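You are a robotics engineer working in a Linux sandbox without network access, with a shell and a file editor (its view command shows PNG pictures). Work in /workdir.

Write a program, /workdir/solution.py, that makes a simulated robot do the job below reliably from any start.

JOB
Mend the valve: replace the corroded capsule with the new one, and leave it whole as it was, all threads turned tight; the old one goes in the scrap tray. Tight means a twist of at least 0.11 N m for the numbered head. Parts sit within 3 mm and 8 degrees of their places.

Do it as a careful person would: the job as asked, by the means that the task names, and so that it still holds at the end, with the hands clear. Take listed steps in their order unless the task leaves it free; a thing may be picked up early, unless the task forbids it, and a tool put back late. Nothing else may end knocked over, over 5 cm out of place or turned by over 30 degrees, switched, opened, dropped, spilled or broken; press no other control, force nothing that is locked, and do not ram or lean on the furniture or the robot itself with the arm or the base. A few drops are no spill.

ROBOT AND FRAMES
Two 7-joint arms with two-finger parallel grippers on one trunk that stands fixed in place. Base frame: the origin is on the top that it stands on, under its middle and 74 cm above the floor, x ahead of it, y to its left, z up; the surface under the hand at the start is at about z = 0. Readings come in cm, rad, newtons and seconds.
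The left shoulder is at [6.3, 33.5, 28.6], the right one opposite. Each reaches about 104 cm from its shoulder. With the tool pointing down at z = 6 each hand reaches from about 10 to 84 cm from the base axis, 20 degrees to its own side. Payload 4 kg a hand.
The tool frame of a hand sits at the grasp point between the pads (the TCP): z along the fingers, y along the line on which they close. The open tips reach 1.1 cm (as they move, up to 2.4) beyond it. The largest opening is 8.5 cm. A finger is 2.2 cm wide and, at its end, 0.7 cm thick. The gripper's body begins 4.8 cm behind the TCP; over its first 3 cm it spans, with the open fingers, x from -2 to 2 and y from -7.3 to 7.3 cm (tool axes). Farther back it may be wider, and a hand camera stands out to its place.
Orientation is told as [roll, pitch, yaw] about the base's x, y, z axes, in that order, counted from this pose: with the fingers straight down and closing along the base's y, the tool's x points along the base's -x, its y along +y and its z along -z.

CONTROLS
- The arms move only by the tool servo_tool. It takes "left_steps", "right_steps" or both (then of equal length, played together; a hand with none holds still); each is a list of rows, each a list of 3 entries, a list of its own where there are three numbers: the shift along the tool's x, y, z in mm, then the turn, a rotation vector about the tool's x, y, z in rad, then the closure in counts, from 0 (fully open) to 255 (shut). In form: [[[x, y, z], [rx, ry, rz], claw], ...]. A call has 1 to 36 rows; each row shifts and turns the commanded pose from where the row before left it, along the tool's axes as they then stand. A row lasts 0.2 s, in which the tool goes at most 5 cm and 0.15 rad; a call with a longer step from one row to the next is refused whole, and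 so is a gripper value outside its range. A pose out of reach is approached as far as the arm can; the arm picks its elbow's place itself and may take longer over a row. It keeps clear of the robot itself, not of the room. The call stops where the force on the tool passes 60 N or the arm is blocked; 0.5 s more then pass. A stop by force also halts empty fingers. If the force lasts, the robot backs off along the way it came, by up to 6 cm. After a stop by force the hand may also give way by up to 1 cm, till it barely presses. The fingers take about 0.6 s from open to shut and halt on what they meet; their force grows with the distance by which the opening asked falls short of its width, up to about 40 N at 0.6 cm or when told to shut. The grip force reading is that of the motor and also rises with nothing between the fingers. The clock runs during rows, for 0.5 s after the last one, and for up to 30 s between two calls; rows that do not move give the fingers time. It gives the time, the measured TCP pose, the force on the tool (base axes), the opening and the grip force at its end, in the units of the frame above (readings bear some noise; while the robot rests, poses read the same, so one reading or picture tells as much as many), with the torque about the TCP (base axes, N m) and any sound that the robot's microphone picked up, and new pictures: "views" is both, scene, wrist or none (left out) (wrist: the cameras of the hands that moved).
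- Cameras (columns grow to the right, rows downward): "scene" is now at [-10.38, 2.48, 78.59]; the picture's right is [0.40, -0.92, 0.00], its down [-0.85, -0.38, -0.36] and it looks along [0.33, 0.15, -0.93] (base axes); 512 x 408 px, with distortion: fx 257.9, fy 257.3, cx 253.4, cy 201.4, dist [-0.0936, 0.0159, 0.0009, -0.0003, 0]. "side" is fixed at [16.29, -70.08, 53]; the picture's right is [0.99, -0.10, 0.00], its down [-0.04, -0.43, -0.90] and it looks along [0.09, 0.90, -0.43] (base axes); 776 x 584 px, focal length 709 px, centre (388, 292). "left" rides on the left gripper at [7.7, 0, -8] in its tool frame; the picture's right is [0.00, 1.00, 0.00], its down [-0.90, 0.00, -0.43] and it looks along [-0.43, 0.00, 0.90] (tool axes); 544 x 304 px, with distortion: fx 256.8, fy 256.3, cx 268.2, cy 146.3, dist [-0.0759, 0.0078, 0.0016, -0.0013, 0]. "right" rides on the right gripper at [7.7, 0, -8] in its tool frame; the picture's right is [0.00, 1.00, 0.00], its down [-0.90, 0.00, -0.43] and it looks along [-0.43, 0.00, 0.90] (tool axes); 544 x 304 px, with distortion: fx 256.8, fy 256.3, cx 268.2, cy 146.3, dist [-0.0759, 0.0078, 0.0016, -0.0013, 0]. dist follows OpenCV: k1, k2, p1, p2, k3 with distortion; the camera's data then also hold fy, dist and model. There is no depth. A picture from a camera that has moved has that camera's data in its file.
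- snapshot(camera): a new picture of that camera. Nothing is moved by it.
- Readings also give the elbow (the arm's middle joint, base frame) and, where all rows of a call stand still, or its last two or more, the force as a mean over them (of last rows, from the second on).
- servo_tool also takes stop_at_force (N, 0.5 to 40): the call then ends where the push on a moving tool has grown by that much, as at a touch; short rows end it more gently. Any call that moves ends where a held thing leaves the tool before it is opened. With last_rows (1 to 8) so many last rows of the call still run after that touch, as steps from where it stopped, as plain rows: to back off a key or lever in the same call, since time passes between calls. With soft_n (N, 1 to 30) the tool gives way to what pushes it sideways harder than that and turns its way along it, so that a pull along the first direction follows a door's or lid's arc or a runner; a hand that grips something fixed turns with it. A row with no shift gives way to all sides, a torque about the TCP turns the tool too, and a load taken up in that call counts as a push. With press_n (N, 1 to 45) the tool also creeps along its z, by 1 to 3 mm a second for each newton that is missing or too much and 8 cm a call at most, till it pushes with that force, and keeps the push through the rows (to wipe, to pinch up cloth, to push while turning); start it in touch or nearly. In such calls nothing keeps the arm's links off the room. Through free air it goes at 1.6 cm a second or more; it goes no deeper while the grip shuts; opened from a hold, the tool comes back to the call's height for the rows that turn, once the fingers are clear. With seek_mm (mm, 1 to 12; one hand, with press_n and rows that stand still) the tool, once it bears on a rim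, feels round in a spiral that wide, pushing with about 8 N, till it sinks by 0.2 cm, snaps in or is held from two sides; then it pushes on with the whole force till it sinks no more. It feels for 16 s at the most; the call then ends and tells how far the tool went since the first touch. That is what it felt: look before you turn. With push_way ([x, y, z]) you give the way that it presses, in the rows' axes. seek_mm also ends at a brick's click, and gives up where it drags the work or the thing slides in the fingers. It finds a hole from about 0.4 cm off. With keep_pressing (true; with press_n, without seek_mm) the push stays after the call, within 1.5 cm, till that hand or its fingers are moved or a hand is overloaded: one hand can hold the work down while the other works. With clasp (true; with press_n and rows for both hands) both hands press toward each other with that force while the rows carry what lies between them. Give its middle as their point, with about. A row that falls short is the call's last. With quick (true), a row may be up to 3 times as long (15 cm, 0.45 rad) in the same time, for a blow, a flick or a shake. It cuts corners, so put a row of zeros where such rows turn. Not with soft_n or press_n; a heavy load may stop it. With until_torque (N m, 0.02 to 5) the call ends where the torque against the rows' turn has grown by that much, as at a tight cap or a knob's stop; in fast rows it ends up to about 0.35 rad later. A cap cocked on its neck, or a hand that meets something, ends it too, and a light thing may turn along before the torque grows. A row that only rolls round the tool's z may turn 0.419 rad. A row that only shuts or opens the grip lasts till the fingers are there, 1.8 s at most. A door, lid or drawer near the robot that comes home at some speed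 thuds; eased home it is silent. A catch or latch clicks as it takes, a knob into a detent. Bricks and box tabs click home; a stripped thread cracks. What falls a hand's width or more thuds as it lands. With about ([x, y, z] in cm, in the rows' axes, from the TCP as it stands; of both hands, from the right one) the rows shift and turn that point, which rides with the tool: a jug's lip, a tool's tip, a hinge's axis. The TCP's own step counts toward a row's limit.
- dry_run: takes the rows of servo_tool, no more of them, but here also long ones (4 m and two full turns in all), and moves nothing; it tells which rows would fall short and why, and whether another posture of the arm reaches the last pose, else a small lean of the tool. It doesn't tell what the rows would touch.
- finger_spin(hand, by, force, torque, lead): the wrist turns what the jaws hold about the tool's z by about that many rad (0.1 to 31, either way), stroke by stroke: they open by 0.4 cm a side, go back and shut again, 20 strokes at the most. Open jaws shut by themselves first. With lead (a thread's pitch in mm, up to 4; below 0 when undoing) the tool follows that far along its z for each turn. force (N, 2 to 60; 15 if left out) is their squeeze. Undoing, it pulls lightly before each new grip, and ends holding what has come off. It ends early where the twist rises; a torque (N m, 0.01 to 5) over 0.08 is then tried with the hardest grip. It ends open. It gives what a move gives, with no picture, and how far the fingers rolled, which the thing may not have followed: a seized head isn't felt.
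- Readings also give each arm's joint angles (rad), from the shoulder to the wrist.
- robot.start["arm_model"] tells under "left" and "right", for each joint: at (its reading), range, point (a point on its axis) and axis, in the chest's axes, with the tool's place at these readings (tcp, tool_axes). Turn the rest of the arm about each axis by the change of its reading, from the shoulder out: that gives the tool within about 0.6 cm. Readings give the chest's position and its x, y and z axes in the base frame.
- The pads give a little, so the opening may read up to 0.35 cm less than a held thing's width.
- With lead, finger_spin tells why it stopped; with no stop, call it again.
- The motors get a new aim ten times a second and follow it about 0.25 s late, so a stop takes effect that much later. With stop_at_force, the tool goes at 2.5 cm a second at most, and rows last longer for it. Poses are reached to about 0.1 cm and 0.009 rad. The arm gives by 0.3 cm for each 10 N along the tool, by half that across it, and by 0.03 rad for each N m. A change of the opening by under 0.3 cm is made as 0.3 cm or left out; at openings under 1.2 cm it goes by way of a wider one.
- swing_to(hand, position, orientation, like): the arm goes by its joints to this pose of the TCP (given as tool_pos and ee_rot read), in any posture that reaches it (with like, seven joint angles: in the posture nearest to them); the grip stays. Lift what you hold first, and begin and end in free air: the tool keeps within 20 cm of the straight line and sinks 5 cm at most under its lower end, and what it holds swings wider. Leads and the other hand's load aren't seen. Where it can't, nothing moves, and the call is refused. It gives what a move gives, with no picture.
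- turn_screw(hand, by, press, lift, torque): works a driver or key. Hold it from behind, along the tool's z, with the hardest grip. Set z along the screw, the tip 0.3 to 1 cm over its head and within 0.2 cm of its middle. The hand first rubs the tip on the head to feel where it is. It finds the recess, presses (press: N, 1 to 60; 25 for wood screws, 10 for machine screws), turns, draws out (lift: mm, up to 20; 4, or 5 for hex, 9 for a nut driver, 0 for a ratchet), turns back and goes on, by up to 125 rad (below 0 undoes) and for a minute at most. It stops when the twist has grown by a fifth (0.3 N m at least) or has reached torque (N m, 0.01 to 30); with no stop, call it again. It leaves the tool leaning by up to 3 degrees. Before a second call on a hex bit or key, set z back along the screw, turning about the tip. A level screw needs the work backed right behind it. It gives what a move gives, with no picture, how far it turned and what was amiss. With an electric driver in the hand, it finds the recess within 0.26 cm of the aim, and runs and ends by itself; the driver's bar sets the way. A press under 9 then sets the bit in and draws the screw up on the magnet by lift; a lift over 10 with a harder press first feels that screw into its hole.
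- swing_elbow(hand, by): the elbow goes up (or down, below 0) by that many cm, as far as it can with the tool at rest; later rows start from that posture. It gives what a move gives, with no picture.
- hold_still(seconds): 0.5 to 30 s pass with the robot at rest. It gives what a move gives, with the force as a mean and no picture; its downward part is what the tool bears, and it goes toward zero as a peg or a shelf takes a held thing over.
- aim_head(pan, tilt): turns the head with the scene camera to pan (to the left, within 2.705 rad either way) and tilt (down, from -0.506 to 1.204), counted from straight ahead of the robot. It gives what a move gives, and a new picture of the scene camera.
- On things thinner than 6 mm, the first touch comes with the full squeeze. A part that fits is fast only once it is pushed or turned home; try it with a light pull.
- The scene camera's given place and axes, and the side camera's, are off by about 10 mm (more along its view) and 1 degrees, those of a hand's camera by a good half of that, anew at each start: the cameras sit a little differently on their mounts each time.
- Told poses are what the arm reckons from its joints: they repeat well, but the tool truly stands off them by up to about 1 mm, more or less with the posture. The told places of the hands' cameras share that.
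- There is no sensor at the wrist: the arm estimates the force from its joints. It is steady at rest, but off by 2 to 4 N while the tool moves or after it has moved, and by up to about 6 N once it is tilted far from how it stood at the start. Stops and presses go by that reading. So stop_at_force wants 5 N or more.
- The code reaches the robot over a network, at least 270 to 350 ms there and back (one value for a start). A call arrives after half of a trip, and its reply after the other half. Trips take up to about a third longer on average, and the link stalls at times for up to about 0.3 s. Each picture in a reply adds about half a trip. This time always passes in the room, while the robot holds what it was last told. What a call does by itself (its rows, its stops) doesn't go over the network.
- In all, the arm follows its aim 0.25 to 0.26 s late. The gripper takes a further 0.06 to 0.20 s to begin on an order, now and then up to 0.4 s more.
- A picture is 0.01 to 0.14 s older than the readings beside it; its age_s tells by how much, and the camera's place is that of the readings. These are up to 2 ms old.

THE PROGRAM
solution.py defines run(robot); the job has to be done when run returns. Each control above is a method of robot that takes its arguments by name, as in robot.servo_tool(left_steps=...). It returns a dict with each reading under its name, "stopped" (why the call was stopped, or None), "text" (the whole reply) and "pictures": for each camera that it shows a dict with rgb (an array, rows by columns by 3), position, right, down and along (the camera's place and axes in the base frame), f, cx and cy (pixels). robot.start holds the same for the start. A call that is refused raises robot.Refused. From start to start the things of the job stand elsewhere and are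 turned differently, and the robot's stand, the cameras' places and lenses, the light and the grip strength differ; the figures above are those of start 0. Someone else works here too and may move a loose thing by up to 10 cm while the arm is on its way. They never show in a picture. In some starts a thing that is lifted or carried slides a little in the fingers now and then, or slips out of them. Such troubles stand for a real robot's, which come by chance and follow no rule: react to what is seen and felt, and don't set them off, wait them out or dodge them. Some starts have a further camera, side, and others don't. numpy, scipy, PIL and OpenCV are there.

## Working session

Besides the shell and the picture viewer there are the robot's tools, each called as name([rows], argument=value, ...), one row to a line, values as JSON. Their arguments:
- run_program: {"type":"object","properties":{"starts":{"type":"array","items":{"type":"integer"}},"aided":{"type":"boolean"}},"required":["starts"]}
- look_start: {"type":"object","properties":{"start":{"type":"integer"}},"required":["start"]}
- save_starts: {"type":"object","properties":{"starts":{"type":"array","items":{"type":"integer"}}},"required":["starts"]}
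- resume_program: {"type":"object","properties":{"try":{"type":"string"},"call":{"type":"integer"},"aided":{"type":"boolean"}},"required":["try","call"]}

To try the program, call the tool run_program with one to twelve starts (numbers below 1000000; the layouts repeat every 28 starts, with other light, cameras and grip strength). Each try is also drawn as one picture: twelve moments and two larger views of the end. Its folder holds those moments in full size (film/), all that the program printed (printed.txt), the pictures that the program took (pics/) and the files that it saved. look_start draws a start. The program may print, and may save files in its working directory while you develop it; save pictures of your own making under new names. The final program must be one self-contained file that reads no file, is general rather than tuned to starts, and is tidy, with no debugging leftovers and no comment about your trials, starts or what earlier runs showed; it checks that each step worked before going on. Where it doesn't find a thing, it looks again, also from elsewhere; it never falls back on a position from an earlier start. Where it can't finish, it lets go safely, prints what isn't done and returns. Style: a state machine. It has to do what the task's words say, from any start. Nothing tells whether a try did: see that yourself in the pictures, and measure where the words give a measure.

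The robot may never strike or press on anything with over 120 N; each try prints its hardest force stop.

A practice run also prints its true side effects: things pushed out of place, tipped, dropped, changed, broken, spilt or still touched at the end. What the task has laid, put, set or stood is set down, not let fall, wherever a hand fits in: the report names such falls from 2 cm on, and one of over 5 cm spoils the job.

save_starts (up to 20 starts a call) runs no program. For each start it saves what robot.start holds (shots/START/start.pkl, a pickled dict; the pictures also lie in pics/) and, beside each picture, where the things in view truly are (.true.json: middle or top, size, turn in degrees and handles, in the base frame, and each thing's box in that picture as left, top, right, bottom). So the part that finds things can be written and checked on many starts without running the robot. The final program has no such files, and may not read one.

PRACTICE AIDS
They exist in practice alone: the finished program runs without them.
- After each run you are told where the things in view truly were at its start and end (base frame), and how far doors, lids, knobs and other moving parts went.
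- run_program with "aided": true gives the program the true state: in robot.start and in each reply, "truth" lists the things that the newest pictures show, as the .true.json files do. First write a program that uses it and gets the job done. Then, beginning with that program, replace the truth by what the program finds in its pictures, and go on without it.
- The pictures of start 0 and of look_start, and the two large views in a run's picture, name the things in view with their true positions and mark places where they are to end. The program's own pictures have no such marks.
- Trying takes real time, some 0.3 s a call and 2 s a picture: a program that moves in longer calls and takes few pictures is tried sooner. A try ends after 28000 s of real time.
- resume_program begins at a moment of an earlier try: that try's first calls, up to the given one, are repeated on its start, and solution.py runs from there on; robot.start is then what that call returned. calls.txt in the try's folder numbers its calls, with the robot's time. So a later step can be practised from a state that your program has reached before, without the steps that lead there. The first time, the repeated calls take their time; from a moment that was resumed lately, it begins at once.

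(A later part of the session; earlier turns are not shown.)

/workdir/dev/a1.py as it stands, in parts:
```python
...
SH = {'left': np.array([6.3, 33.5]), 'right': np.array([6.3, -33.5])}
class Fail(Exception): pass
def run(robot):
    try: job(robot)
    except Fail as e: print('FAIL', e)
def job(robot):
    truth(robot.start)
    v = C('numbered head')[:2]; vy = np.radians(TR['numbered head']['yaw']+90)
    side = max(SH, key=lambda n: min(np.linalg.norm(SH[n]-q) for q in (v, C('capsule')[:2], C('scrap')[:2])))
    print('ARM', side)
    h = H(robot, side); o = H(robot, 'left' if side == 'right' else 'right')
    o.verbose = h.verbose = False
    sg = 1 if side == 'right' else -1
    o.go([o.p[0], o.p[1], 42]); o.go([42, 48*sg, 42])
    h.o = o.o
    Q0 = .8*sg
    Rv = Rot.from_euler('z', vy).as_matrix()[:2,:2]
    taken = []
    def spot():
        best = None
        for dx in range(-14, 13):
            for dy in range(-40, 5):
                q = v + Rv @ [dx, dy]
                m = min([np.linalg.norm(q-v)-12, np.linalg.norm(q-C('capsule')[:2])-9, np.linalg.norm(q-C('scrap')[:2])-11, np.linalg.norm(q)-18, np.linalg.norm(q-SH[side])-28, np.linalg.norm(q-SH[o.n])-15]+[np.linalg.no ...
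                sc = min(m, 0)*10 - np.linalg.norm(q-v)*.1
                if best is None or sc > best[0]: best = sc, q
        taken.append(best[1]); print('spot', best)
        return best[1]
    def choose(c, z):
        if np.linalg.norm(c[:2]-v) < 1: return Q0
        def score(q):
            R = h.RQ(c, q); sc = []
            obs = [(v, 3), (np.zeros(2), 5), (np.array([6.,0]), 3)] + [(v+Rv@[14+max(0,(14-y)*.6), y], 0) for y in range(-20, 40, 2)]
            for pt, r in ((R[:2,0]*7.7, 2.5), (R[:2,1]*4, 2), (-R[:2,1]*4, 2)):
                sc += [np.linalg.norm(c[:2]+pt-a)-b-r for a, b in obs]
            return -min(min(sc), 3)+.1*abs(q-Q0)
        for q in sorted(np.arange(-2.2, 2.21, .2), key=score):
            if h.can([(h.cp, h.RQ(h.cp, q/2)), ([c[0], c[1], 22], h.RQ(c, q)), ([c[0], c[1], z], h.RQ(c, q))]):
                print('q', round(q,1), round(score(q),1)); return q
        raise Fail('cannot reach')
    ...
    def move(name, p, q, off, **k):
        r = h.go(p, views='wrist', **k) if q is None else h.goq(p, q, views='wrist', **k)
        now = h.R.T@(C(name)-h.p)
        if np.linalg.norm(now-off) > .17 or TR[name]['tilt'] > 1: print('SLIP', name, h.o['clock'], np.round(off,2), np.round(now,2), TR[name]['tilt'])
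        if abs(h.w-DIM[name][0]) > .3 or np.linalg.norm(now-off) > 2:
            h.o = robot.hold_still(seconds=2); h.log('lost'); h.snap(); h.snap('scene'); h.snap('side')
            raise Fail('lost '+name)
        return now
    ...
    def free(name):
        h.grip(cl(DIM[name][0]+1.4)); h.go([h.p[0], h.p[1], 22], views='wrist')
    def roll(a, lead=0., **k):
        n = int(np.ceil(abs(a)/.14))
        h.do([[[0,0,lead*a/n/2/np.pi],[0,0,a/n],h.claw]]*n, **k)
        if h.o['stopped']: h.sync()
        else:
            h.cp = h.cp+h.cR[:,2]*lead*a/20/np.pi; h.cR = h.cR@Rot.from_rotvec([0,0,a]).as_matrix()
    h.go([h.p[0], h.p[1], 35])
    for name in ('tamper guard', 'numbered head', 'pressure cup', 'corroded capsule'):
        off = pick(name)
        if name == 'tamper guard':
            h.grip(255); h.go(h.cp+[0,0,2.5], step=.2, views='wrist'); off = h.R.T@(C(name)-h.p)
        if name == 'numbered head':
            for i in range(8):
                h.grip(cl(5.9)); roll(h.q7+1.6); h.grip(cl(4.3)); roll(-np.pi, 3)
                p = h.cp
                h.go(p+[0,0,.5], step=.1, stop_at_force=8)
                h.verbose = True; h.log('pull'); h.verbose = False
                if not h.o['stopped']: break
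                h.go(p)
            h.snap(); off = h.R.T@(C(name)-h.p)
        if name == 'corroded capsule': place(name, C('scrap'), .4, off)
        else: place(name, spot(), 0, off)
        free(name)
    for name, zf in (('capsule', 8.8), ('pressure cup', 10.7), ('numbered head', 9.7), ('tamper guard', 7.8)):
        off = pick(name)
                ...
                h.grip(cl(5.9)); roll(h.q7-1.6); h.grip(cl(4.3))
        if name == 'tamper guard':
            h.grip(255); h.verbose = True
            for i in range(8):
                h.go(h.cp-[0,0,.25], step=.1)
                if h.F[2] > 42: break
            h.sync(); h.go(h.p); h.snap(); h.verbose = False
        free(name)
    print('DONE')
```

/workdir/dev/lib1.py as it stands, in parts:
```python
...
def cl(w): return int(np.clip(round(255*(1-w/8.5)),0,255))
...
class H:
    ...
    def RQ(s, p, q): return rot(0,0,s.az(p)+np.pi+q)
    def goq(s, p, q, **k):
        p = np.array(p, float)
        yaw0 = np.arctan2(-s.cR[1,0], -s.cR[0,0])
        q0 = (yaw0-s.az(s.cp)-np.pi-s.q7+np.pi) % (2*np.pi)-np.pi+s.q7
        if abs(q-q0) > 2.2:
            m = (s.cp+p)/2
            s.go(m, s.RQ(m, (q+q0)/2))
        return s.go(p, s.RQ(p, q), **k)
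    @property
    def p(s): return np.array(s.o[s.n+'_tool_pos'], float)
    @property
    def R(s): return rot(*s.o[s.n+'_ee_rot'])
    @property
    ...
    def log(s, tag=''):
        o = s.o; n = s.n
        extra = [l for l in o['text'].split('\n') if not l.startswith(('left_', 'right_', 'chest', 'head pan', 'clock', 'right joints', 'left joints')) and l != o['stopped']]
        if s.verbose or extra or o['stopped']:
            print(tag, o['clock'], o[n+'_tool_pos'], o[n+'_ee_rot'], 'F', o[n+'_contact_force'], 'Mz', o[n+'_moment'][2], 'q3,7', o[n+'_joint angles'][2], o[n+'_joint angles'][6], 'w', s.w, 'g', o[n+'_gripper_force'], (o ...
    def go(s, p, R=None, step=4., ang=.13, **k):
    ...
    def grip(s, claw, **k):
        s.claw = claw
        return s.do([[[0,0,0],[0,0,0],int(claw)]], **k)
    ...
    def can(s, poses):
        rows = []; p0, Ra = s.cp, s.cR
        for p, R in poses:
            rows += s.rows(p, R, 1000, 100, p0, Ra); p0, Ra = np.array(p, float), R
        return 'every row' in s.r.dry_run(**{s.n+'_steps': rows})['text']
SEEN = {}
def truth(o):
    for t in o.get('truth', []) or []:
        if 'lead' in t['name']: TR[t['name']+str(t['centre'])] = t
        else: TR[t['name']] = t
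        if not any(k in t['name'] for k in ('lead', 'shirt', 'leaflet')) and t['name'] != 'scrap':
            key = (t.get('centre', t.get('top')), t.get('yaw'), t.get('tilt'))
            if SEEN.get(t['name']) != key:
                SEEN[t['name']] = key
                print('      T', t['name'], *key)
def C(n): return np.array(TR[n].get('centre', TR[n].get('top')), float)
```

```bash
cd /workdir; python3 - <<'EOF'
s=open('dev/lib1.py').read()
s=s.replace("TR = {}\n","TR = {}\nsay = print\nLOG = open('log.txt','w')\ndef print(*a): say(*a, file=LOG, flush=True)\n")
s=s.replace("""    def goq(s, p, q, **k):
        p = np.array(p, float)
""","""    def wayq(s, p, q):
        p = np.array(p, float)
""").replace("""        if abs(q-q0) > 2.2:
            m = (s.cp+p)/2
            s.go(m, s.RQ(m, (q+q0)/2))
        return s.go(p, s.RQ(p, q), **k)
""","""        m = (s.cp+p)/2
        return ([(m, s.RQ(m, (q+q0)/2))] if abs(q-q0) > 1.8 else []) + [(p, s.RQ(p, q))]
    def goq(s, p, q, **k):
        w = s.wayq(p, q)
        if len(w) > 1: s.go(*w[0])
        return s.go(*w[-1], **k)
""")
open('dev/lib1.py','w').write(s)
s=open('dev/a1.py').read()
s=s.replace("h.can([(h.cp, h.RQ(h.cp, q/2)), ([c[0], c[1], 22], h.RQ(c, q)), ([c[0], c[1], z], h.RQ(c, q))])","h.can(h.wayq([c[0], c[1], 22], q)+[([c[0], c[1], z], h.RQ(c, q))])")
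s=s.replace("o.go([42, 48*sg, 42])","o.go([36, 56*sg, 42])")
s=s.replace("range(-14, 13)","range(-14, 16)").replace("range(-40, 5)","range(-30, 9)").replace("np.linalg.norm(q-v)-12, np.linalg.norm(q-C('capsule')[:2])-9, np.linalg.norm(q-C('scrap')[:2])-11, np.linalg.norm(q)-18, np.linalg.norm(q-SH[side])-28, np.linalg.norm(q-SH[o.n])-15]","np.linalg.norm(q-v)-11, np.linalg.norm(q-C('capsule')[:2])-7, np.linalg.norm(q-C('scrap')[:2])-10.5, np.linalg.norm(q)-15, np.linalg.norm(q-SH[side])-27, np.linalg.norm(q-SH[o.n])-20, np.linalg.norm(q-v-Rv@[15,15])-12]").replace("np.linalg.norm(q-t)-9","np.linalg.norm(q-t)-8.5")
s=s.replace("except Fail as e: print('FAIL', e)","except Fail as e: say('FAIL', e)").replace("print('DONE')","say('DONE')")
s=s.replace("TR[name]['tilt'] > 1: print('SLIP'","TR[name]['tilt'] > 3: print('SLIP'")
s=s.replace("h.verbose = True; h.log('pull'); h.verbose = False","pass")
open('dev/a1.py','w').write(s)
EOF
cat dev/lib1.py dev/a1.py > solution.py
```

```text
(no output)
```

run_program(starts=[1,3,4,5,6,7], aided=true)

```text
start 1: the program ran to its end; ended at 414 s after 186 calls; force stops 0; side effects: none; picture: runs/017_start1/film.png
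truly, at the start (base frame, cm): capsule middle [36.3, -7.0, 1.6], turned -63.0 degrees; numbered head middle [23.0, -6.0, 10.9], turned -90.0 degrees; tamper guard middle [23.0, -6.0, 10.8], turned -90.0 degrees; scrap top [26.3, -20.0, 0.4], turned -62.0 degrees; folded teal t-shirt middle [60.8, -55.0, 3.1], turned 1.0 degrees; folded blue t-shirt middle [60.5, -55.9, 1.0], turned -1.0 degrees; leaflet middle [54.0, -12.3, 13.3], turned -80.0 degrees; white lead plug middle [24.8, 10.6, 0.7], turned -180.0 degrees
truly, at the end (base frame, cm): capsule middle [23.0, -6.1, 10.4], turned -79.0 degrees; numbered head middle [23.0, -6.0, 10.9], turned -62.0 degrees; tamper guard middle [23.0, -6.0, 10.8], turned -91.0 degrees; corroded capsule middle [26.4, -20.0, 2.0], turned -92.0 degrees; scrap top [26.3, -20.0, 0.4], turned -62.0 degrees; scrap tray middle [26.3, -20.0, 1.1], turned -62.0 degrees; white lead plug middle [24.8, 10.6, 0.7], turned -180.0 degrees; yellow lead plug middle [20.0, 14.7, 0.7], turned 180.0 degrees; leaflet middle [54.0, -12.3, 13.3], turned -80.0 degrees; white lead middle [24.6, 22.0, 0.3]; black lead plug middle [29.6, 26.4, 0.7], turned 180.0 degrees; white lead plug middle [24.8, 33.5, 0.7], turned 0.0 degrees
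DONE

start 3: the program ran to its end; ended at 427 s after 185 calls; force stops 0; side effects: none; picture: runs/017_start3/film.png
truly, at the start (base frame, cm): capsule middle [15.5, 10.9, 1.6], turned 171.0 degrees; numbered head middle [23.0, 9.0, 10.9], turned -90.0 degrees; tamper guard middle [23.0, 9.0, 10.8], turned -90.0 degrees; scrap top [24.8, -5.5, 0.4], turned -78.0 degrees; leaflet middle [53.4, 1.2, 13.3], turned -89.0 degrees; scrap tray middle [24.8, -5.5, 1.1], turned -78.0 degrees; black lead plug middle [29.6, 41.4, 0.7], turned 180.0 degrees; white lead plug middle [24.8, 48.5, 0.7], turned 0.0 degrees; white lead middle [24.6, 37.0, 0.3]; white lead plug middle [24.8, 25.6, 0.7], turned -180.0 degrees; yellow lead plug middle [20.0, 29.7, 0.7], turned 180.0 degrees
truly, at the end (base frame, cm): capsule middle [23.0, 9.0, 10.4], turned 127.0 degrees; numbered head middle [23.0, 9.0, 10.9], turned -155.0 degrees; tamper guard middle [23.0, 9.0, 10.8], turned -90.0 degrees; corroded capsule middle [24.9, -5.5, 2.0], turned -80.0 degrees; scrap top [24.8, -5.5, 0.4], turned -78.0 degrees; scrap tray middle [24.8, -5.5, 1.1], turned -78.0 degrees; white lead plug middle [24.8, 25.6, 0.7], turned -180.0 degrees; yellow lead plug middle [20.0, 29.7, 0.7], turned 180.0 degrees; leaflet middle [53.4, 1.2, 13.3], turned -89.0 degrees; white lead middle [24.6, 37.0, 0.3]; black lead plug middle [29.6, 41.4, 0.7], turned 180.0 degrees; grey lead plug middle [24.8, 57.3, 0.7], turned 180.0 degrees; white lead plug middle [24.8, 48.5, 0.7], turned 0.0 degrees
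DONE

start 4: the program ran to its end; ended at 419 s after 183 calls; force stops 0; side effects: none; picture: runs/017_start4/film.png
truly, at the start (base frame, cm): capsule middle [3.4, 15.9, 1.6], turned 107.0 degrees; numbered head middle [23.0, 9.0, 10.9], turned -90.0 degrees; tamper guard middle [23.0, 9.0, 10.8], turned -90.0 degrees; scrap top [18.1, -1.6, 0.4], turned -115.0 degrees; leaflet middle [51.5, 1.4, 13.3], turned -91.0 degrees; black lead plug middle [29.6, 41.4, 0.7], turned 180.0 degrees; scrap tray middle [18.1, -1.6, 1.1], turned -115.0 degrees; white lead middle [24.6, 37.0, 0.3]; white lead plug middle [24.8, 48.5, 0.7], turned 0.0 degrees; white lead plug middle [24.8, 25.6, 0.7], turned -180.0 degrees; yellow lead plug middle [20.0, 29.7, 0.7], turned 180.0 degrees
truly, at the end (base frame, cm): capsule middle [23.1, 9.0, 10.4], turned 82.0 degrees; numbered head middle [23.0, 9.0, 10.9], turned 45.0 degrees; tamper guard middle [23.0, 9.0, 10.8], turned -90.0 degrees; corroded capsule middle [18.2, -1.6, 2.0], turned -89.0 degrees; scrap top [18.1, -1.6, 0.4], turned -115.0 degrees; scrap tray middle [18.1, -1.6, 1.1], turned -115.0 degrees; white lead plug middle [24.8, 25.6, 0.7], turned -180.0 degrees; yellow lead plug middle [20.0, 29.7, 0.7], turned 180.0 degrees; leaflet middle [51.5, 1.4, 13.3], turned -91.0 degrees; white lead middle [24.6, 37.0, 0.3]; black lead plug middle [29.6, 41.4, 0.7], turned 180.0 degrees; grey lead plug middle [24.8, 57.3, 0.7], turned 180.0 degrees; white lead plug middle [24.8, 48.5, 0.7], turned 0.0 degrees
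DONE

start 5: the program ran to its end; ended at 408 s after 183 calls; force stops 0; side effects: none; picture: runs/017_start5/film.png
truly, at the start (base frame, cm): capsule middle [8.3, 12.2, 1.6], turned 175.0 degrees; numbered head middle [23.0, 4.0, 10.9], turned -90.0 degrees; tamper guard middle [23.0, 4.0, 10.8], turned -90.0 degrees; scrap top [21.0, -6.9, 0.4], turned 99.0 degrees; leaflet middle [58.2, -1.4, 13.3], turned -83.0 degrees; scrap tray middle [21.0, -6.9, 1.1], turned 99.0 degrees; white lead plug middle [24.8, 20.6, 0.7], turned -180.0 degrees; yellow lead plug middle [20.0, 24.7, 0.7], turned 180.0 degrees; white lead middle [24.6, 32.0, 0.3]; black lead plug middle [29.6, 36.4, 0.7], turned 180.0 degrees
truly, at the end (base frame, cm): capsule middle [22.9, 4.0, 10.4], turned 150.0 degrees; numbered head middle [23.0, 4.0, 10.9], turned 29.0 degrees; tamper guard middle [23.0, 4.0, 10.8], turned -85.0 degrees; corroded capsule middle [21.1, -6.9, 2.0], turned -72.0 degrees; scrap top [21.0, -6.9, 0.4], turned 99.0 degrees; scrap tray middle [21.0, -6.9, 1.1], turned 99.0 degrees; white lead plug middle [24.8, 20.6, 0.7], turned -180.0 degrees; yellow lead plug middle [20.0, 24.7, 0.7], turned 180.0 degrees; white lead middle [24.6, 32.0, 0.3]; leaflet middle [58.2, -1.4, 13.3], turned -83.0 degrees; black lead plug middle [29.6, 36.4, 0.7], turned 180.0 degrees; grey lead plug middle [24.8, 52.3, 0.7], turned 180.0 degrees; white lead plug middle [24.8, 43.5, 0.7], turned 0.0 degrees
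DONE

start 6: the program ran to its end; ended at 398 s after 181 calls; force stops 0; side effects: none; picture: runs/017_start6/film.png
truly, at the start (base frame, cm): capsule middle [14.1, 5.9, 1.6], turned -123.0 degrees; numbered head middle [23.0, -1.0, 10.9], turned -90.0 degrees; tamper guard middle [23.0, -1.0, 10.8], turned -90.0 degrees; scrap top [34.5, -7.9, 0.4], turned -99.0 degrees; leaflet middle [55.4, -10.7, 13.3], turned -92.0 degrees; white lead plug middle [24.8, 15.6, 0.7], turned -180.0 degrees; black lead plug middle [29.6, 31.4, 0.7], turned 180.0 degrees; white lead middle [24.6, 27.0, 0.3]; scrap tray middle [34.5, -7.9, 1.1], turned -99.0 degrees; yellow lead plug middle [20.0, 19.7, 0.7], turned 180.0 degrees; folded teal t-shirt middle [60.8, -50.0, 3.1], turned 1.0 degrees; white lead plug middle [24.8, 38.5, 0.7], turned 0.0 degrees; folded blue t-shirt middle [60.5, -50.9, 1.0], turned -1.0 degrees
truly, at the end (base frame, cm): capsule middle [23.0, -1.0, 10.4], turned -36.0 degrees; numbered head middle [23.0, -1.0, 10.9], turned -154.0 degrees; tamper guard middle [23.0, -1.0, 10.8], turned -87.0 degrees; corroded capsule middle [34.6, -7.8, 2.0], turned -108.0 degrees; scrap top [34.5, -7.9, 0.4], turned -99.0 degrees; scrap tray middle [34.5, -7.9, 1.1], turned -99.0 degrees; white lead plug middle [24.8, 15.6, 0.7], turned -180.0 degrees; yellow lead plug middle [20.0, 19.7, 0.7], turned 180.0 degrees; white lead middle [24.6, 27.0, 0.3]; leaflet middle [55.4, -10.7, 13.3], turned -92.0 degrees; black lead plug middle [29.6, 31.4, 0.7], turned 180.0 degrees; grey lead plug middle [24.8, 47.3, 0.7], turned 180.0 degrees; white lead plug middle [24.8, 38.5, 0.7], turned 0.0 degrees
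DONE

start 7: the program ran to its end; ended at 382 s after 177 calls; force stops 0; side effects: none; picture: runs/017_start7/film.png
truly, at the start (base frame, cm): capsule middle [6.8, 7.7, 1.6], turned 59.0 degrees; numbered head middle [23.0, 9.0, 10.9], turned -90.0 degrees; tamper guard middle [23.0, 9.0, 10.8], turned -90.0 degrees; scrap top [30.5, -2.0, 0.4], turned -124.0 degrees; leaflet middle [52.9, -2.2, 13.3], turned -84.0 degrees; black lead plug middle [29.6, 41.4, 0.7], turned -180.0 degrees; white lead plug middle [24.8, 48.5, 0.7], turned 0.0 degrees; white lead middle [24.6, 37.0, 0.3]; scrap tray middle [30.5, -2.0, 1.1], turned -124.0 degrees; grey lead plug middle [24.8, 57.3, 0.7], turned -180.0 degrees; white lead plug middle [24.8, 25.6, 0.7], turned -180.0 degrees; yellow lead plug middle [20.0, 29.7, 0.7], turned -180.0 degrees
truly, at the end (base frame, cm): capsule middle [23.0, 9.0, 10.4], turned 105.0 degrees; numbered head middle [23.0, 9.0, 10.9], turned -143.0 degrees; tamper guard middle [23.0, 9.0, 10.8], turned -89.0 degrees; corroded capsule middle [30.6, -1.9, 2.0], turned -118.0 degrees; scrap top [30.5, -2.0, 0.4], turned -124.0 degrees; scrap tray middle [30.5, -2.0, 1.1], turned -124.0 degrees; white lead plug middle [24.8, 25.6, 0.7], turned -180.0 degrees; yellow lead plug middle [20.0, 29.7, 0.7], turned -180.0 degrees; leaflet middle [52.9, -2.2, 13.3], turned -84.0 degrees; white lead middle [24.6, 37.0, 0.3]; black lead plug middle [29.6, 41.4, 0.7], turned -180.0 degrees; grey lead plug middle [24.8, 57.3, 0.7], turned -180.0 degrees; white lead plug middle [24.8, 48.5, 0.7], turned 0.0 degrees
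DONE
```

```bash
cd /workdir; for d in runs/017*; do echo $d; grep -E "SLIP|MOVED|lost|heard|reach|left the|slid" $(find $d -name log.txt) | cut -c1-200; done
```

```text
runs/017_start1
 19.0 [22.98, -5.96, 15.11] [0.0, 0.003, 1.171] F [-2.1, 0.9, 0.5] Mz -0.08 q3,7 -0.136 0.742 w 5.56 g 35.9  ['heard: pop']
 402.6 [23.03, -6.0, 12.62] [-0.005, 0.0, 1.174] F [-4.1, 4.4, 18.4] Mz 0.04 q3,7 -0.03 0.785 w 5.56 g 35.4  ['heard: snap']
runs/017_start3
 18.6 [23.02, 9.01, 15.1] [-0.004, 0.002, -1.141] F [1.3, -0.4, -2.5] Mz -0.08 q3,7 -0.007 0.817 w 5.56 g 40.4  ['heard: pop']
 421.3 [22.87, 9.14, 12.49] [-0.001, 0.007, -1.133] F [-5.0, -9.3, 35.3] Mz 0.01 q3,7 -0.281 0.648 w 5.56 g 40.6  ['heard: snap']
runs/017_start4
 19.2 [23.02, 8.99, 15.06] [0.002, 0.002, -1.145] F [-1.3, 0.6, -1.1] Mz -0.04 q3,7 0.155 0.902 w 5.55 g 41.8  ['heard: pop']
 410.6 [23.02, 9.02, 12.73] [-0.002, 0.002, -1.14] F [-4.4, -7.8, 27.9] Mz 0.01 q3,7 -0.04 0.796 w 5.55 g 41.0  ['heard: snap']
runs/017_start5
 19.1 [22.97, 4.05, 15.07] [-0.003, -0.002, -1.191] F [2.8, 2.0, -2.2] Mz -0.08 q3,7 -0.117 0.752 w 5.51 g 37.1  ['heard: pop']
 400.1 [23.0, 4.05, 12.68] [0.0, 0.002, -1.187] F [-4.8, -5.3, 25.6] Mz 0.0 q3,7 -0.476 0.51 w 5.51 g 39.3  ['heard: snap']
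runs/017_start6
 22.0 [23.0, -0.99, 15.05] [-0.002, 0.003, -1.245] F [-0.2, -0.4, -1.6] Mz -0.08 q3,7 -0.443 0.593 w 5.52 g 43.4  ['heard: pop']
 388.0 [23.05, -1.09, 12.64] [0.004, 0.0, -1.237] F [-5.0, -4.0, 19.9] Mz 0.08 q3,7 -0.476 0.525 w 5.52 g 44.0  ['heard: snap']
runs/017_start7
 18.2 [23.04, 9.02, 15.12] [0.002, 0.0, -1.145] F [-1.2, -0.5, -0.3] Mz -0.2 q3,7 -0.197 0.698 w 5.55 g 36.0  ['heard: pop']
 377.3 [23.04, 9.09, 12.55] [0.005, 0.002, -1.135] F [-3.8, -9.4, 35.4] Mz 0.14 q3,7 -0.449 0.527 w 5.55 g 35.6  ['heard: snap']
```

run_program(starts=[8,9,10,11,12,13,14,15,16,17,18,19], aided=true)

```text
start 8: the program ran to its end; ended at 463 s after 198 calls; force stops 0; side effects: none; picture: runs/018_start8/film.png
truly, at the start (base frame, cm): capsule middle [22.1, 8.7, 1.6], turned 53.0 degrees; numbered head middle [23.0, -1.0, 10.9], turned -90.0 degrees; tamper guard middle [23.0, -1.0, 10.8], turned -90.0 degrees; scrap top [16.7, -14.0, 0.4], turned -81.0 degrees; leaflet middle [57.0, -8.4, 13.3], turned -84.0 degrees; folded teal t-shirt middle [60.8, -50.0, 3.1], turned 1.0 degrees; folded blue t-shirt middle [60.5, -50.9, 1.0], turned -1.0 degrees; white lead plug middle [24.8, 15.6, 0.7], turned -180.0 degrees; yellow lead plug middle [20.0, 19.7, 0.7], turned 180.0 degrees; white lead middle [24.6, 27.0, 0.3]; black lead plug middle [29.6, 31.4, 0.7], turned 180.0 degrees
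truly, at the end (base frame, cm): capsule middle [23.1, -1.0, 10.4], turned -124.0 degrees; numbered head middle [23.0, -1.0, 10.9], turned -63.0 degrees; tamper guard middle [23.0, -1.0, 10.8], turned -92.0 degrees; corroded capsule middle [16.9, -14.1, 2.0], turned -103.0 degrees; scrap top [16.7, -14.0, 0.4], turned -81.0 degrees; scrap tray middle [16.7, -14.0, 1.1], turned -81.0 degrees; white lead plug middle [24.8, 15.6, 0.7], turned -180.0 degrees; yellow lead plug middle [20.0, 19.7, 0.7], turned 180.0 degrees; white lead middle [24.6, 27.0, 0.3]; leaflet middle [57.0, -8.4, 13.3], turned -84.0 degrees; black lead plug middle [29.6, 31.4, 0.7], turned 180.0 degrees; white lead plug middle [24.8, 38.5, 0.7], turned 0.0 degrees
DONE

start 9: the program ran to its end; ended at 235 s after 133 calls; force stops 0; side effects: none; picture: runs/018_start9/film.png
truly, at the start (base frame, cm): capsule middle [32.9, 18.0, 1.6], turned -135.0 degrees; numbered head middle [18.4, 5.7, 10.9], turned 135.0 degrees; tamper guard middle [18.4, 5.7, 10.8], turned 135.0 degrees; scrap top [14.2, -5.5, 0.4], turned 73.0 degrees; yellow lead plug middle [35.2, -6.9, 0.7], turned 45.0 degrees; white lead plug middle [28.8, -7.3, 0.7], turned 45.0 degrees; white lead middle [37.0, -15.3, 0.3]; black lead plug middle [36.6, -21.9, 0.7], turned 45.0 degrees; white lead plug middle [45.1, -23.6, 0.7], turned -135.0 degrees; scrap tray middle [14.2, -5.5, 1.1], turned 73.0 degrees; grey lead plug middle [51.3, -29.8, 0.7], turned 45.0 degrees
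truly, at the end (base frame, cm): capsule middle [18.4, 5.6, 10.4], turned -171.0 degrees; pressure cup middle [-3.8, 6.2, 0.9], turned 70.0 degrees; numbered head middle [29.7, 5.8, 2.1], turned -58.0 degrees; tamper guard middle [26.2, 13.4, 3.0], turned 168.0 degrees; corroded capsule middle [14.3, -5.5, 2.0], turned -100.0 degrees; scrap top [14.2, -5.5, 0.4], turned 73.0 degrees; leaflet middle [-15.2, -9.8, 13.3], turned 139.0 degrees; scrap tray middle [14.2, -5.5, 1.1], turned 73.0 degrees; folded teal t-shirt middle [-43.0, 13.6, 3.1], turned -134.0 degrees; folded blue t-shirt middle [-43.4, 14.4, 1.0], turned -136.0 degrees
FAIL cannot reach

start 10: the program ran to its end; ended at 406 s after 181 calls; force stops 0; side effects: none; picture: runs/018_start10/film.png
truly, at the start (base frame, cm): capsule middle [29.0, 6.9, 1.6], turned 43.0 degrees; numbered head middle [23.0, -1.0, 10.9], turned -90.0 degrees; tamper guard middle [23.0, -1.0, 10.8], turned -90.0 degrees; scrap top [21.1, -16.6, 0.4], turned -82.0 degrees; white lead plug middle [24.8, 15.6, 0.7], turned -180.0 degrees; black lead plug middle [29.6, 31.4, 0.7], turned 180.0 degrees; white lead middle [24.6, 27.0, 0.3]; leaflet middle [50.1, -11.0, 13.3], turned -107.0 degrees; yellow lead plug middle [20.0, 19.7, 0.7], turned 180.0 degrees; white lead plug middle [24.8, 38.5, 0.7], turned 0.0 degrees; scrap tray middle [21.1, -16.6, 1.1], turned -82.0 degrees
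truly, at the end (base frame, cm): capsule middle [23.0, -1.1, 10.4], turned -144.0 degrees; numbered head middle [23.0, -1.0, 10.9], turned 124.0 degrees; tamper guard middle [23.0, -1.0, 10.8], turned -93.0 degrees; corroded capsule middle [21.2, -16.6, 2.0], turned -103.0 degrees; scrap top [21.1, -16.6, 0.4], turned -82.0 degrees; scrap tray middle [21.1, -16.6, 1.1], turned -82.0 degrees; white lead plug middle [24.8, 15.6, 0.7], turned -180.0 degrees; yellow lead plug middle [20.0, 19.7, 0.7], turned 180.0 degrees; leaflet middle [50.1, -11.0, 13.3], turned -107.0 degrees; white lead middle [24.6, 27.0, 0.3]; black lead plug middle [29.6, 31.4, 0.7], turned 180.0 degrees; white lead plug middle [24.8, 38.5, 0.7], turned 0.0 degrees
DONE

start 11: the program ran to its end; ended at 419 s after 187 calls; force stops 0; side effects: none; picture: runs/018_start11/film.png
truly, at the start (base frame, cm): capsule middle [14.2, -7.4, 1.6], turned -80.0 degrees; numbered head middle [23.0, 4.0, 10.9], turned -90.0 degrees; tamper guard middle [23.0, 4.0, 10.8], turned -90.0 degrees; scrap top [26.8, -9.3, 0.4], turned -70.0 degrees; leaflet middle [53.0, -3.9, 13.3], turned -98.0 degrees; white lead plug middle [24.8, 20.6, 0.7], turned -180.0 degrees; scrap tray middle [26.8, -9.3, 1.1], turned -70.0 degrees; black lead plug middle [29.6, 36.4, 0.7], turned -180.0 degrees; yellow lead plug middle [20.0, 24.7, 0.7], turned -180.0 degrees; white lead middle [24.6, 32.0, 0.3]
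truly, at the end (base frame, cm): capsule middle [23.0, 4.0, 10.4], turned -96.0 degrees; numbered head middle [23.0, 4.0, 10.9], turned 122.0 degrees; tamper guard middle [23.0, 4.0, 10.8], turned -90.0 degrees; corroded capsule middle [26.9, -9.4, 2.0], turned -96.0 degrees; scrap top [26.8, -9.3, 0.4], turned -70.0 degrees; scrap tray middle [26.8, -9.3, 1.1], turned -70.0 degrees; white lead plug middle [24.8, 20.6, 0.7], turned -180.0 degrees; yellow lead plug middle [20.0, 24.7, 0.7], turned -180.0 degrees; leaflet middle [53.0, -3.9, 13.3], turned -98.0 degrees; white lead middle [24.6, 32.0, 0.3]; black lead plug middle [29.6, 36.4, 0.7], turned -180.0 degrees; white lead plug middle [24.8, 43.5, 0.7], turned 0.0 degrees
DONE

start 12: the program ran to its end; ended at 407 s after 183 calls; force stops 0; side effects: none; picture: runs/018_start12/film.png
truly, at the start (base frame, cm): capsule middle [16.3, 17.4, 1.6], turned 17.0 degrees; numbered head middle [23.0, 9.0, 10.9], turned -90.0 degrees; tamper guard middle [23.0, 9.0, 10.8], turned -90.0 degrees; scrap top [27.3, -6.5, 0.4], turned -104.0 degrees; leaflet middle [56.5, 1.4, 13.3], turned -80.0 degrees; scrap tray middle [27.3, -6.5, 1.1], turned -104.0 degrees; white lead plug middle [24.8, 25.6, 0.7], turned -180.0 degrees; black lead plug middle [29.6, 41.4, 0.7], turned 180.0 degrees; white lead middle [24.6, 37.0, 0.3]; yellow lead plug middle [20.0, 29.7, 0.7], turned 180.0 degrees
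truly, at the end (base frame, cm): capsule middle [23.0, 9.0, 10.4], turned 10.0 degrees; numbered head middle [23.0, 9.0, 10.9], turned 24.0 degrees; tamper guard middle [23.0, 9.0, 10.8], turned -86.0 degrees; corroded capsule middle [27.4, -6.4, 2.0], turned -106.0 degrees; scrap top [27.3, -6.5, 0.4], turned -104.0 degrees; scrap tray middle [27.3, -6.5, 1.1], turned -104.0 degrees; white lead plug middle [24.8, 25.6, 0.7], turned -180.0 degrees; yellow lead plug middle [20.0, 29.7, 0.7], turned 180.0 degrees; white lead middle [24.6, 37.0, 0.3]; leaflet middle [56.5, 1.4, 13.3], turned -80.0 degrees; black lead plug middle [29.6, 41.4, 0.7], turned 180.0 degrees; grey lead plug middle [24.8, 57.3, 0.7], turned 180.0 degrees; white lead plug middle [24.8, 48.5, 0.7], turned 0.0 degrees
DONE

start 13: the program ran to its end; ended at 399 s after 180 calls; force stops 0; side effects: none; picture: runs/018_start13/film.png
truly, at the start (base frame, cm): capsule middle [18.0, 6.0, 1.6], turned 136.0 degrees; numbered head middle [23.0, -1.0, 10.9], turned -90.0 degrees; tamper guard middle [23.0, -1.0, 10.8], turned -90.0 degrees; scrap top [33.2, -11.8, 0.4], turned -123.0 degrees; scrap tray middle [33.2, -11.8, 1.1], turned -123.0 degrees; leaflet middle [58.3, -1.2, 13.3], turned -98.0 degrees; white lead plug middle [24.8, 15.6, 0.7], turned -180.0 degrees; yellow lead plug middle [20.0, 19.7, 0.7], turned 180.0 degrees; white lead middle [24.6, 27.0, 0.3]
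truly, at the end (base frame, cm): capsule middle [23.0, -0.9, 10.4], turned 126.0 degrees; numbered head middle [23.0, -1.0, 10.9], turned -153.0 degrees; tamper guard middle [23.0, -1.0, 10.8], turned -87.0 degrees; corroded capsule middle [33.3, -11.7, 2.0], turned -114.0 degrees; scrap top [33.2, -11.8, 0.4], turned -123.0 degrees; scrap tray middle [33.2, -11.8, 1.1], turned -123.0 degrees; white lead plug middle [24.8, 15.6, 0.7], turned -180.0 degrees; yellow lead plug middle [20.0, 19.7, 0.7], turned 180.0 degrees; white lead middle [24.6, 27.0, 0.3]; leaflet middle [58.3, -1.2, 13.3], turned -98.0 degrees; black lead plug middle [29.6, 31.4, 0.7], turned 180.0 degrees; grey lead plug middle [24.8, 47.3, 0.7], turned 180.0 degrees; white lead plug middle [24.8, 38.5, 0.7], turned 0.0 degrees
DONE

start 14: the program ran to its end; ended at 400 s after 185 calls; force stops 0; side effects: none; picture: runs/018_start14/film.png
truly, at the start (base frame, cm): capsule middle [24.8, 9.9, 1.6], turned -32.0 degrees; numbered head middle [23.0, -1.0, 10.9], turned -90.0 degrees; tamper guard middle [23.0, -1.0, 10.8], turned -90.0 degrees; scrap top [27.0, -14.1, 0.4], turned -73.0 degrees; leaflet middle [57.7, -13.1, 13.3], turned -79.0 degrees; white lead plug middle [24.8, 15.6, 0.7], turned -180.0 degrees; black lead plug middle [29.6, 31.4, 0.7], turned -180.0 degrees; white lead middle [24.6, 27.0, 0.3]; scrap tray middle [27.0, -14.1, 1.1], turned -73.0 degrees; yellow lead plug middle [20.0, 19.7, 0.7], turned -180.0 degrees; white lead plug middle [24.8, 38.5, 0.7], turned 0.0 degrees
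truly, at the end (base frame, cm): capsule middle [23.0, -1.0, 10.4], turned 13.0 degrees; numbered head middle [23.0, -1.0, 10.9], turned -57.0 degrees; tamper guard middle [23.0, -1.0, 10.8], turned -93.0 degrees; corroded capsule middle [27.1, -14.1, 2.0], turned -98.0 degrees; scrap top [27.0, -14.1, 0.4], turned -73.0 degrees; scrap tray middle [27.0, -14.1, 1.1], turned -73.0 degrees; white lead plug middle [24.8, 15.6, 0.7], turned -180.0 degrees; yellow lead plug middle [20.0, 19.7, 0.7], turned -180.0 degrees; white lead middle [24.6, 27.0, 0.3]; leaflet middle [57.7, -13.1, 13.3], turned -79.0 degrees; black lead plug middle [29.6, 31.4, 0.7], turned -180.0 degrees; white lead plug middle [24.8, 38.5, 0.7], turned 0.0 degrees
DONE

start 15: the program ran to its end; ended at 387 s after 179 calls; force stops 0; side effects: none; picture: runs/018_start15/film.png
truly, at the start (base frame, cm): capsule middle [15.1, 1.3, 1.6], turned 0.0 degrees; numbered head middle [23.0, 9.0, 10.9], turned -90.0 degrees; tamper guard middle [23.0, 9.0, 10.8], turned -90.0 degrees; scrap top [28.2, -2.2, 0.4], turned -84.0 degrees; leaflet middle [54.8, -1.7, 13.3], turned -99.0 degrees; scrap tray middle [28.2, -2.2, 1.1], turned -84.0 degrees; black lead plug middle [29.6, 41.4, 0.7], turned -180.0 degrees; white lead middle [24.6, 37.0, 0.3]; white lead plug middle [24.8, 25.6, 0.7], turned -180.0 degrees; yellow lead plug middle [20.0, 29.7, 0.7], turned -180.0 degrees; white lead plug middle [24.8, 48.5, 0.7], turned 0.0 degrees
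truly, at the end (base frame, cm): capsule middle [23.0, 9.0, 10.4], turned 129.0 degrees; numbered head middle [23.0, 9.0, 10.9], turned -144.0 degrees; tamper guard middle [23.0, 9.0, 10.8], turned -89.0 degrees; corroded capsule middle [28.4, -2.1, 2.0], turned -138.0 degrees; scrap top [28.2, -2.2, 0.4], turned -84.0 degrees; scrap tray middle [28.2, -2.2, 1.1], turned -84.0 degrees; white lead plug middle [24.8, 25.6, 0.7], turned -180.0 degrees; yellow lead plug middle [20.0, 29.7, 0.7], turned -180.0 degrees; white lead middle [24.6, 37.0, 0.3]; leaflet middle [54.8, -1.7, 13.3], turned -99.0 degrees; black lead plug middle [29.6, 41.4, 0.7], turned -180.0 degrees; grey lead plug middle [24.8, 57.3, 0.7], turned -180.0 degrees; white lead plug middle [24.8, 48.5, 0.7], turned 0.0 degrees
DONE

start 16: the program ran to its end; ended at 450 s after 189 calls; force stops 0; side effects: none; picture: runs/018_start16/film.png
truly, at the start (base frame, cm): capsule middle [42.4, 6.3, 1.6], turned -12.0 degrees; numbered head middle [23.0, 9.0, 10.9], turned -90.0 degrees; tamper guard middle [23.0, 9.0, 10.8], turned -90.0 degrees; scrap top [22.7, -7.2, 0.4], turned -96.0 degrees; leaflet middle [61.2, 17.7, 13.3], turned -90.0 degrees; black lead plug middle [29.6, 41.4, 0.7], turned 180.0 degrees; white lead plug middle [24.8, 25.6, 0.7], turned -180.0 degrees; white lead middle [24.6, 37.0, 0.3]; yellow lead plug middle [20.0, 29.7, 0.7], turned 180.0 degrees; scrap tray middle [22.7, -7.2, 1.1], turned -96.0 degrees
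truly, at the end (base frame, cm): capsule middle [22.9, 9.0, 10.4], turned 79.0 degrees; numbered head middle [23.0, 9.0, 10.9], turned -147.0 degrees; tamper guard middle [23.0, 9.0, 10.8], turned -90.0 degrees; corroded capsule middle [22.8, -7.2, 2.0], turned -101.0 degrees; scrap top [22.7, -7.2, 0.4], turned -96.0 degrees; scrap tray middle [22.7, -7.2, 1.1], turned -96.0 degrees; white lead plug middle [24.8, 25.6, 0.7], turned -180.0 degrees; yellow lead plug middle [20.0, 29.7, 0.7], turned 180.0 degrees; white lead middle [24.6, 37.0, 0.3]; black lead plug middle [29.6, 41.4, 0.7], turned 180.0 degrees; leaflet middle [61.2, 17.7, 13.3], turned -90.0 degrees; grey lead plug middle [24.8, 57.3, 0.7], turned 180.0 degrees; white lead plug middle [24.8, 48.5, 0.7], turned 0.0 degrees
DONE

start 17: the program ran to its end; ended at 264 s after 121 calls; force stops 0; side effects: none; picture: runs/018_start17/film.png
truly, at the start (base frame, cm): capsule middle [29.4, 5.1, 1.6], turned -5.0 degrees; numbered head middle [23.0, -1.0, 10.9], turned -90.0 degrees; tamper guard middle [23.0, -1.0, 10.8], turned -90.0 degrees; scrap top [20.1, -13.0, 0.4], turned -76.0 degrees; leaflet middle [53.0, -7.2, 13.3], turned -76.0 degrees; white lead plug middle [24.8, 15.6, 0.7], turned -180.0 degrees; scrap tray middle [20.1, -13.0, 1.1], turned -76.0 degrees; yellow lead plug middle [20.0, 19.7, 0.7], turned -180.0 degrees; white lead middle [24.6, 27.0, 0.3]; black lead plug middle [29.6, 31.4, 0.7], turned -180.0 degrees
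truly, at the end (base frame, cm): capsule middle [23.0, -1.0, 10.4], turned 171.0 degrees; pressure cup middle [31.7, -8.9, 0.9], turned -90.0 degrees; numbered head middle [14.9, 6.9, 2.1], turned -145.0 degrees; tamper guard middle [37.1, -7.6, 3.0], turned -29.0 degrees; corroded capsule middle [20.2, -13.1, 2.0], turned -100.0 degrees; scrap top [20.1, -13.0, 0.4], turned -76.0 degrees; scrap tray middle [20.1, -13.0, 1.1], turned -76.0 degrees; leaflet middle [53.0, -7.2, 13.3], turned -76.0 degrees; white lead plug middle [24.8, 15.6, 0.7], turned -180.0 degrees; yellow lead plug middle [20.0, 19.7, 0.7], turned -180.0 degrees; white lead middle [24.6, 27.0, 0.3]; black lead plug middle [29.6, 31.4, 0.7], turned -180.0 degrees
FAIL lost pressure cup

start 18: the program ran to its end; ended at 417 s after 183 calls; force stops 0; side effects: none; picture: runs/018_start18/film.png
truly, at the start (base frame, cm): capsule middle [8.2, 9.6, 1.6], turned -132.0 degrees; numbered head middle [23.0, 9.0, 10.9], turned -90.0 degrees; tamper guard middle [23.0, 9.0, 10.8], turned -90.0 degrees; scrap top [29.1, -3.5, 0.4], turned -105.0 degrees; leaflet middle [62.5, 3.9, 13.3], turned -90.0 degrees; white lead plug middle [24.8, 25.6, 0.7], turned -180.0 degrees; black lead plug middle [29.6, 41.4, 0.7], turned 180.0 degrees; white lead middle [24.6, 37.0, 0.3]; yellow lead plug middle [20.0, 29.7, 0.7], turned 180.0 degrees; scrap tray middle [29.1, -3.5, 1.1], turned -105.0 degrees; white lead plug middle [24.8, 48.5, 0.7], turned 0.0 degrees
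truly, at the end (base frame, cm): capsule middle [23.0, 9.0, 10.4], turned -117.0 degrees; numbered head middle [23.0, 9.0, 10.9], turned 40.0 degrees; tamper guard middle [23.0, 9.0, 10.8], turned -90.0 degrees; corroded capsule middle [29.2, -3.3, 2.0], turned -129.0 degrees; scrap top [29.1, -3.5, 0.4], turned -105.0 degrees; scrap tray middle [29.1, -3.5, 1.1], turned -105.0 degrees; white lead plug middle [24.8, 25.6, 0.7], turned -180.0 degrees; yellow lead plug middle [20.0, 29.7, 0.7], turned 180.0 degrees; white lead middle [24.6, 37.0, 0.3]; black lead plug middle [29.6, 41.4, 0.7], turned 180.0 degrees; leaflet middle [62.5, 3.9, 13.3], turned -90.0 degrees; grey lead plug middle [24.8, 57.3, 0.7], turned 180.0 degrees; white lead plug middle [24.8, 48.5, 0.7], turned 0.0 degrees
DONE

start 19: the program ran to its end; ended at 420 s after 190 calls; force stops 0; side effects: none; picture: runs/018_start19/film.png
truly, at the start (base frame, cm): capsule middle [18.7, 3.0, 1.6], turned 128.0 degrees; numbered head middle [23.0, -6.0, 10.9], turned -90.0 degrees; tamper guard middle [23.0, -6.0, 10.8], turned -90.0 degrees; scrap top [13.5, -14.2, 0.4], turned -145.0 degrees; leaflet middle [51.2, -15.2, 13.3], turned -90.0 degrees; folded teal t-shirt middle [60.8, -55.0, 3.1], turned 1.0 degrees; folded blue t-shirt middle [60.5, -55.9, 1.0], turned -1.0 degrees; white lead plug middle [24.8, 10.6, 0.7], turned -180.0 degrees
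truly, at the end (base frame, cm): capsule middle [23.0, -6.0, 10.4], turned 129.0 degrees; numbered head middle [23.0, -6.0, 10.9], turned -53.0 degrees; tamper guard middle [23.0, -6.0, 10.8], turned -91.0 degrees; corroded capsule middle [13.5, -14.3, 2.0], turned -104.0 degrees; scrap top [13.5, -14.2, 0.4], turned -145.0 degrees; scrap tray middle [13.5, -14.2, 1.1], turned -145.0 degrees; white lead plug middle [24.8, 10.6, 0.7], turned -180.0 degrees; yellow lead plug middle [20.0, 14.7, 0.7], turned 180.0 degrees; leaflet middle [51.2, -15.2, 13.3], turned -90.0 degrees; white lead middle [24.6, 22.0, 0.3]; black lead plug middle [29.6, 26.4, 0.7], turned 180.0 degrees; white lead plug middle [24.8, 33.5, 0.7], turned 0.0 degrees
DONE
```

```bash
cd /workdir; for d in runs/018*; do echo $d; grep -E "SLIP|MOVED|lost|heard|reach|left the|slid" $(find $d -name log.txt) | grep -vE "heard: (pop|snap)'" | cut -c1-250; done
```

```text
runs/018_start10
runs/018_start11
runs/018_start12
SLIP numbered head 159.8 [0.2  0.01 1.33] [0.18 0.03 1.32] 7
SLIP numbered head 162.3 [0.18 0.03 1.32] [ 0.16 -0.06  1.38] 7
SLIP numbered head 164.3 [ 0.16 -0.06  1.38] [ 0.16 -0.06  1.31] 7
runs/018_start13
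runs/018_start14
runs/018_start15
runs/018_start16
runs/018_start17
MOVED LATE pressure cup [31.1 -9.   0.9] [31.7 -9.3  0.9]
 259.2 [31.3, -9.1, 6.1] [0.0, -0.002, 1.312] F [2.1, -1.1, -0.8] Mz 0.05 q3,7 -0.002 0.799 w 2.44 g 0.1 stopped in row 2 (left hand): the held thing left the tool 
SLIP pressure cup 259.2 [-0.29 -0.01  3.03] [-0.29 -0.34  5.2 ] 0
runs/018_start18
runs/018_start19
runs/018_start8
MOVED pressure cup [14.9  6.9  0.9] [14.3  5.1  0.9]
runs/018_start9
MOVED pressure cup [-9.2 11.8  0.9] [-3.8  6.2  0.9]
```

```bash
cd /workdir; L() { find runs/018_start$1 -name log.txt; }; echo 17; grep -nE "spot|^q|tamper|cup" $(L 17) | cut -c1-130 | tail -28; echo 8; grep -nE "spot|cup" $(L 8) | cut -c1-130 | sed -n 5,14p; echo 12; grep -B7 -A3 -m1 SLIP $(L 12) | cut -c1-150
```

```text
17
3:      T tamper guard [23.0, -1.0, 10.8] -90.0 0
7:      T tamper guard [23.0, -1.0, 13.2] -90.0 0
8:spot (np.float64(-1.1), array([34., -1.]))
9:      T tamper guard [23.0, -1.0, 20.2] -90.0 0
10:q 0.0 -2.9
11:      T tamper guard [34.0, -1.0, 20.1] -31.0 0
12:      T tamper guard [33.9, -1.0, 4.0] -31.0 0
14:      T tamper guard [34.0, -0.9, 3.0] -31.0 0
32:spot (np.float64(-1.1313708498984762), array([15.,  7.]))
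33:      T pressure cup [23.0, -1.0, 11.6] -90.0 0
35:q -2.2 -2.9
43:spot (np.float64(-1.1313708498984762), array([31., -9.]))
44:      T pressure cup [23.0, -1.0, 20.1] -90.0 0
45:q -0.8 -3.0
46:      T pressure cup [31.1, -8.9, 20.1] -86.0 0
47:      T pressure cup [31.1, -9.0, 1.9] -86.0 0
49:      T pressure cup [31.1, -9.0, 0.9] -86.0 0
52:q -0.8 -3.0
57:q 2.2 -2.3
58:      T tamper guard [37.0, -7.0, 3.0] -29.0 0
59:      T tamper guard [37.3, -7.7, 3.0] -29.0 0
68:q -0.8 -3.0
69:      T pressure cup [31.7, -9.3, 0.9] -88.0 4
70:      T tamper guard [37.1, -7.6, 3.0] -29.0 0
71:MOVED LATE pressure cup [31.1 -9.   0.9] [31.7 -9.3  0.9]
73:      T pressure cup [31.7, -8.9, 0.9] -90.0 0
74:SLIP pressure cup 259.2 [-0.29 -0.01  3.03] [-0.29 -0.34  5.2 ] 0
8
42:spot (np.float64(-1.1313708498984762), array([15.,  7.]))
43:      T pressure cup [22.9, -1.0, 20.1] -90.0 0
45:      T pressure cup [14.9, 6.9, 20.1] -178.0 0
46:      T pressure cup [14.9, 6.8, 1.9] -178.0 0
48:      T pressure cup [14.9, 6.9, 0.9] -178.0 0
65:      T pressure cup [14.3, 5.1, 0.9] -178.0 0
66:MOVED pressure cup [14.9  6.9  0.9] [14.3  5.1  0.9]
67:      T pressure cup [11.8, -2.7, 0.9] 179.0 0
69:      T pressure cup [11.9, -2.7, 20.1] 179.0 0
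70:      T pressure cup [23.1, -0.7, 20.0] 105.0 0
12
      T numbered head [23.0, 9.0, 11.8] -93.0 0
 140.6 [23.23, 8.95, 13.17] [0.0, -0.005, -0.192] F [1.7, -3.6, 1.3] Mz -0.15 q3,7 -0.354 1.541 w 4.65 g 21.3 stopped in row 5 (right hand): TOUCH 
      T numbered head [22.8, 9.1, 12.1] 94.0 7
      T numbered head [22.8, 9.0, 12.6] 94.0 7
spot (np.float64(-1.1), array([34.,  9.]))
      T pressure cup [23.0, 9.0, 11.6] -90.0 0
      T numbered head [22.8, 9.0, 20.8] 93.0 7
SLIP numbered head 159.8 [0.2  0.01 1.33] [0.18 0.03 1.32] 7
q 1.2 -3.0
      T numbered head [33.9, 9.2, 20.6] 51.0 7
SLIP numbered head 162.3 [0.18 0.03 1.32] [ 0.16 -0.06  1.38] 7
```

```bash
cd /workdir; df -h . | tail -1; du -sh runs; python3 - <<'EOF'
s=open('dev/lib1.py').read()
s=s.replace("""def truth(o):
""","""REC = open('rec.jsonl','w')
def truth(o):
    for cam, pc in (o.get('pictures') or {}).items():
        REC.write(json.dumps(dict(cam=cam, position=list(map(float, pc['position'])), clock=o.get('clock'), truth=o.get('truth'), **{k: o[k] for k in o if k.startswith(('left_', 'right_'))}))+'\\n'); REC.flush()
""")
open('dev/lib1.py','w').write(s)
s=open('dev/a1.py').read()
s=s.replace("""    h.go([h.p[0], h.p[1], 35])
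""","""    h.go([h.p[0], h.p[1], 35])
    truth(robot.aim_head(pan=0, tilt=1.2))
    for z, q in ((33, 2*sg), (33, 0), (33, -2*sg), (19, -2*sg), (19, -.7*sg), (19, .7*sg), (19, 2*sg)):
        h.goq([v[0], v[1], z], q, views='wrist')
""")
s=s.replace("h.grip(cl(5.9)); roll(h.q7+1.6); h.grip(cl(4.3))","h.grip(cl(5.9)); roll(h.q7+1.6); h.go([v[0], v[1], h.cp[2]], h.RQ(v, -1.6), views='wrist' if i < 2 else None); h.grip(cl(4.3))")
s=s.replace("np.linalg.norm(now-off) > .17","np.linalg.norm(now-off) > .15")
open('dev/a1.py','w').write(s)
EOF
cat dev/lib1.py dev/a1.py > solution.py
```

```text
/dev/vda        252G  2.0G   80G   3% /
472M	runs
```

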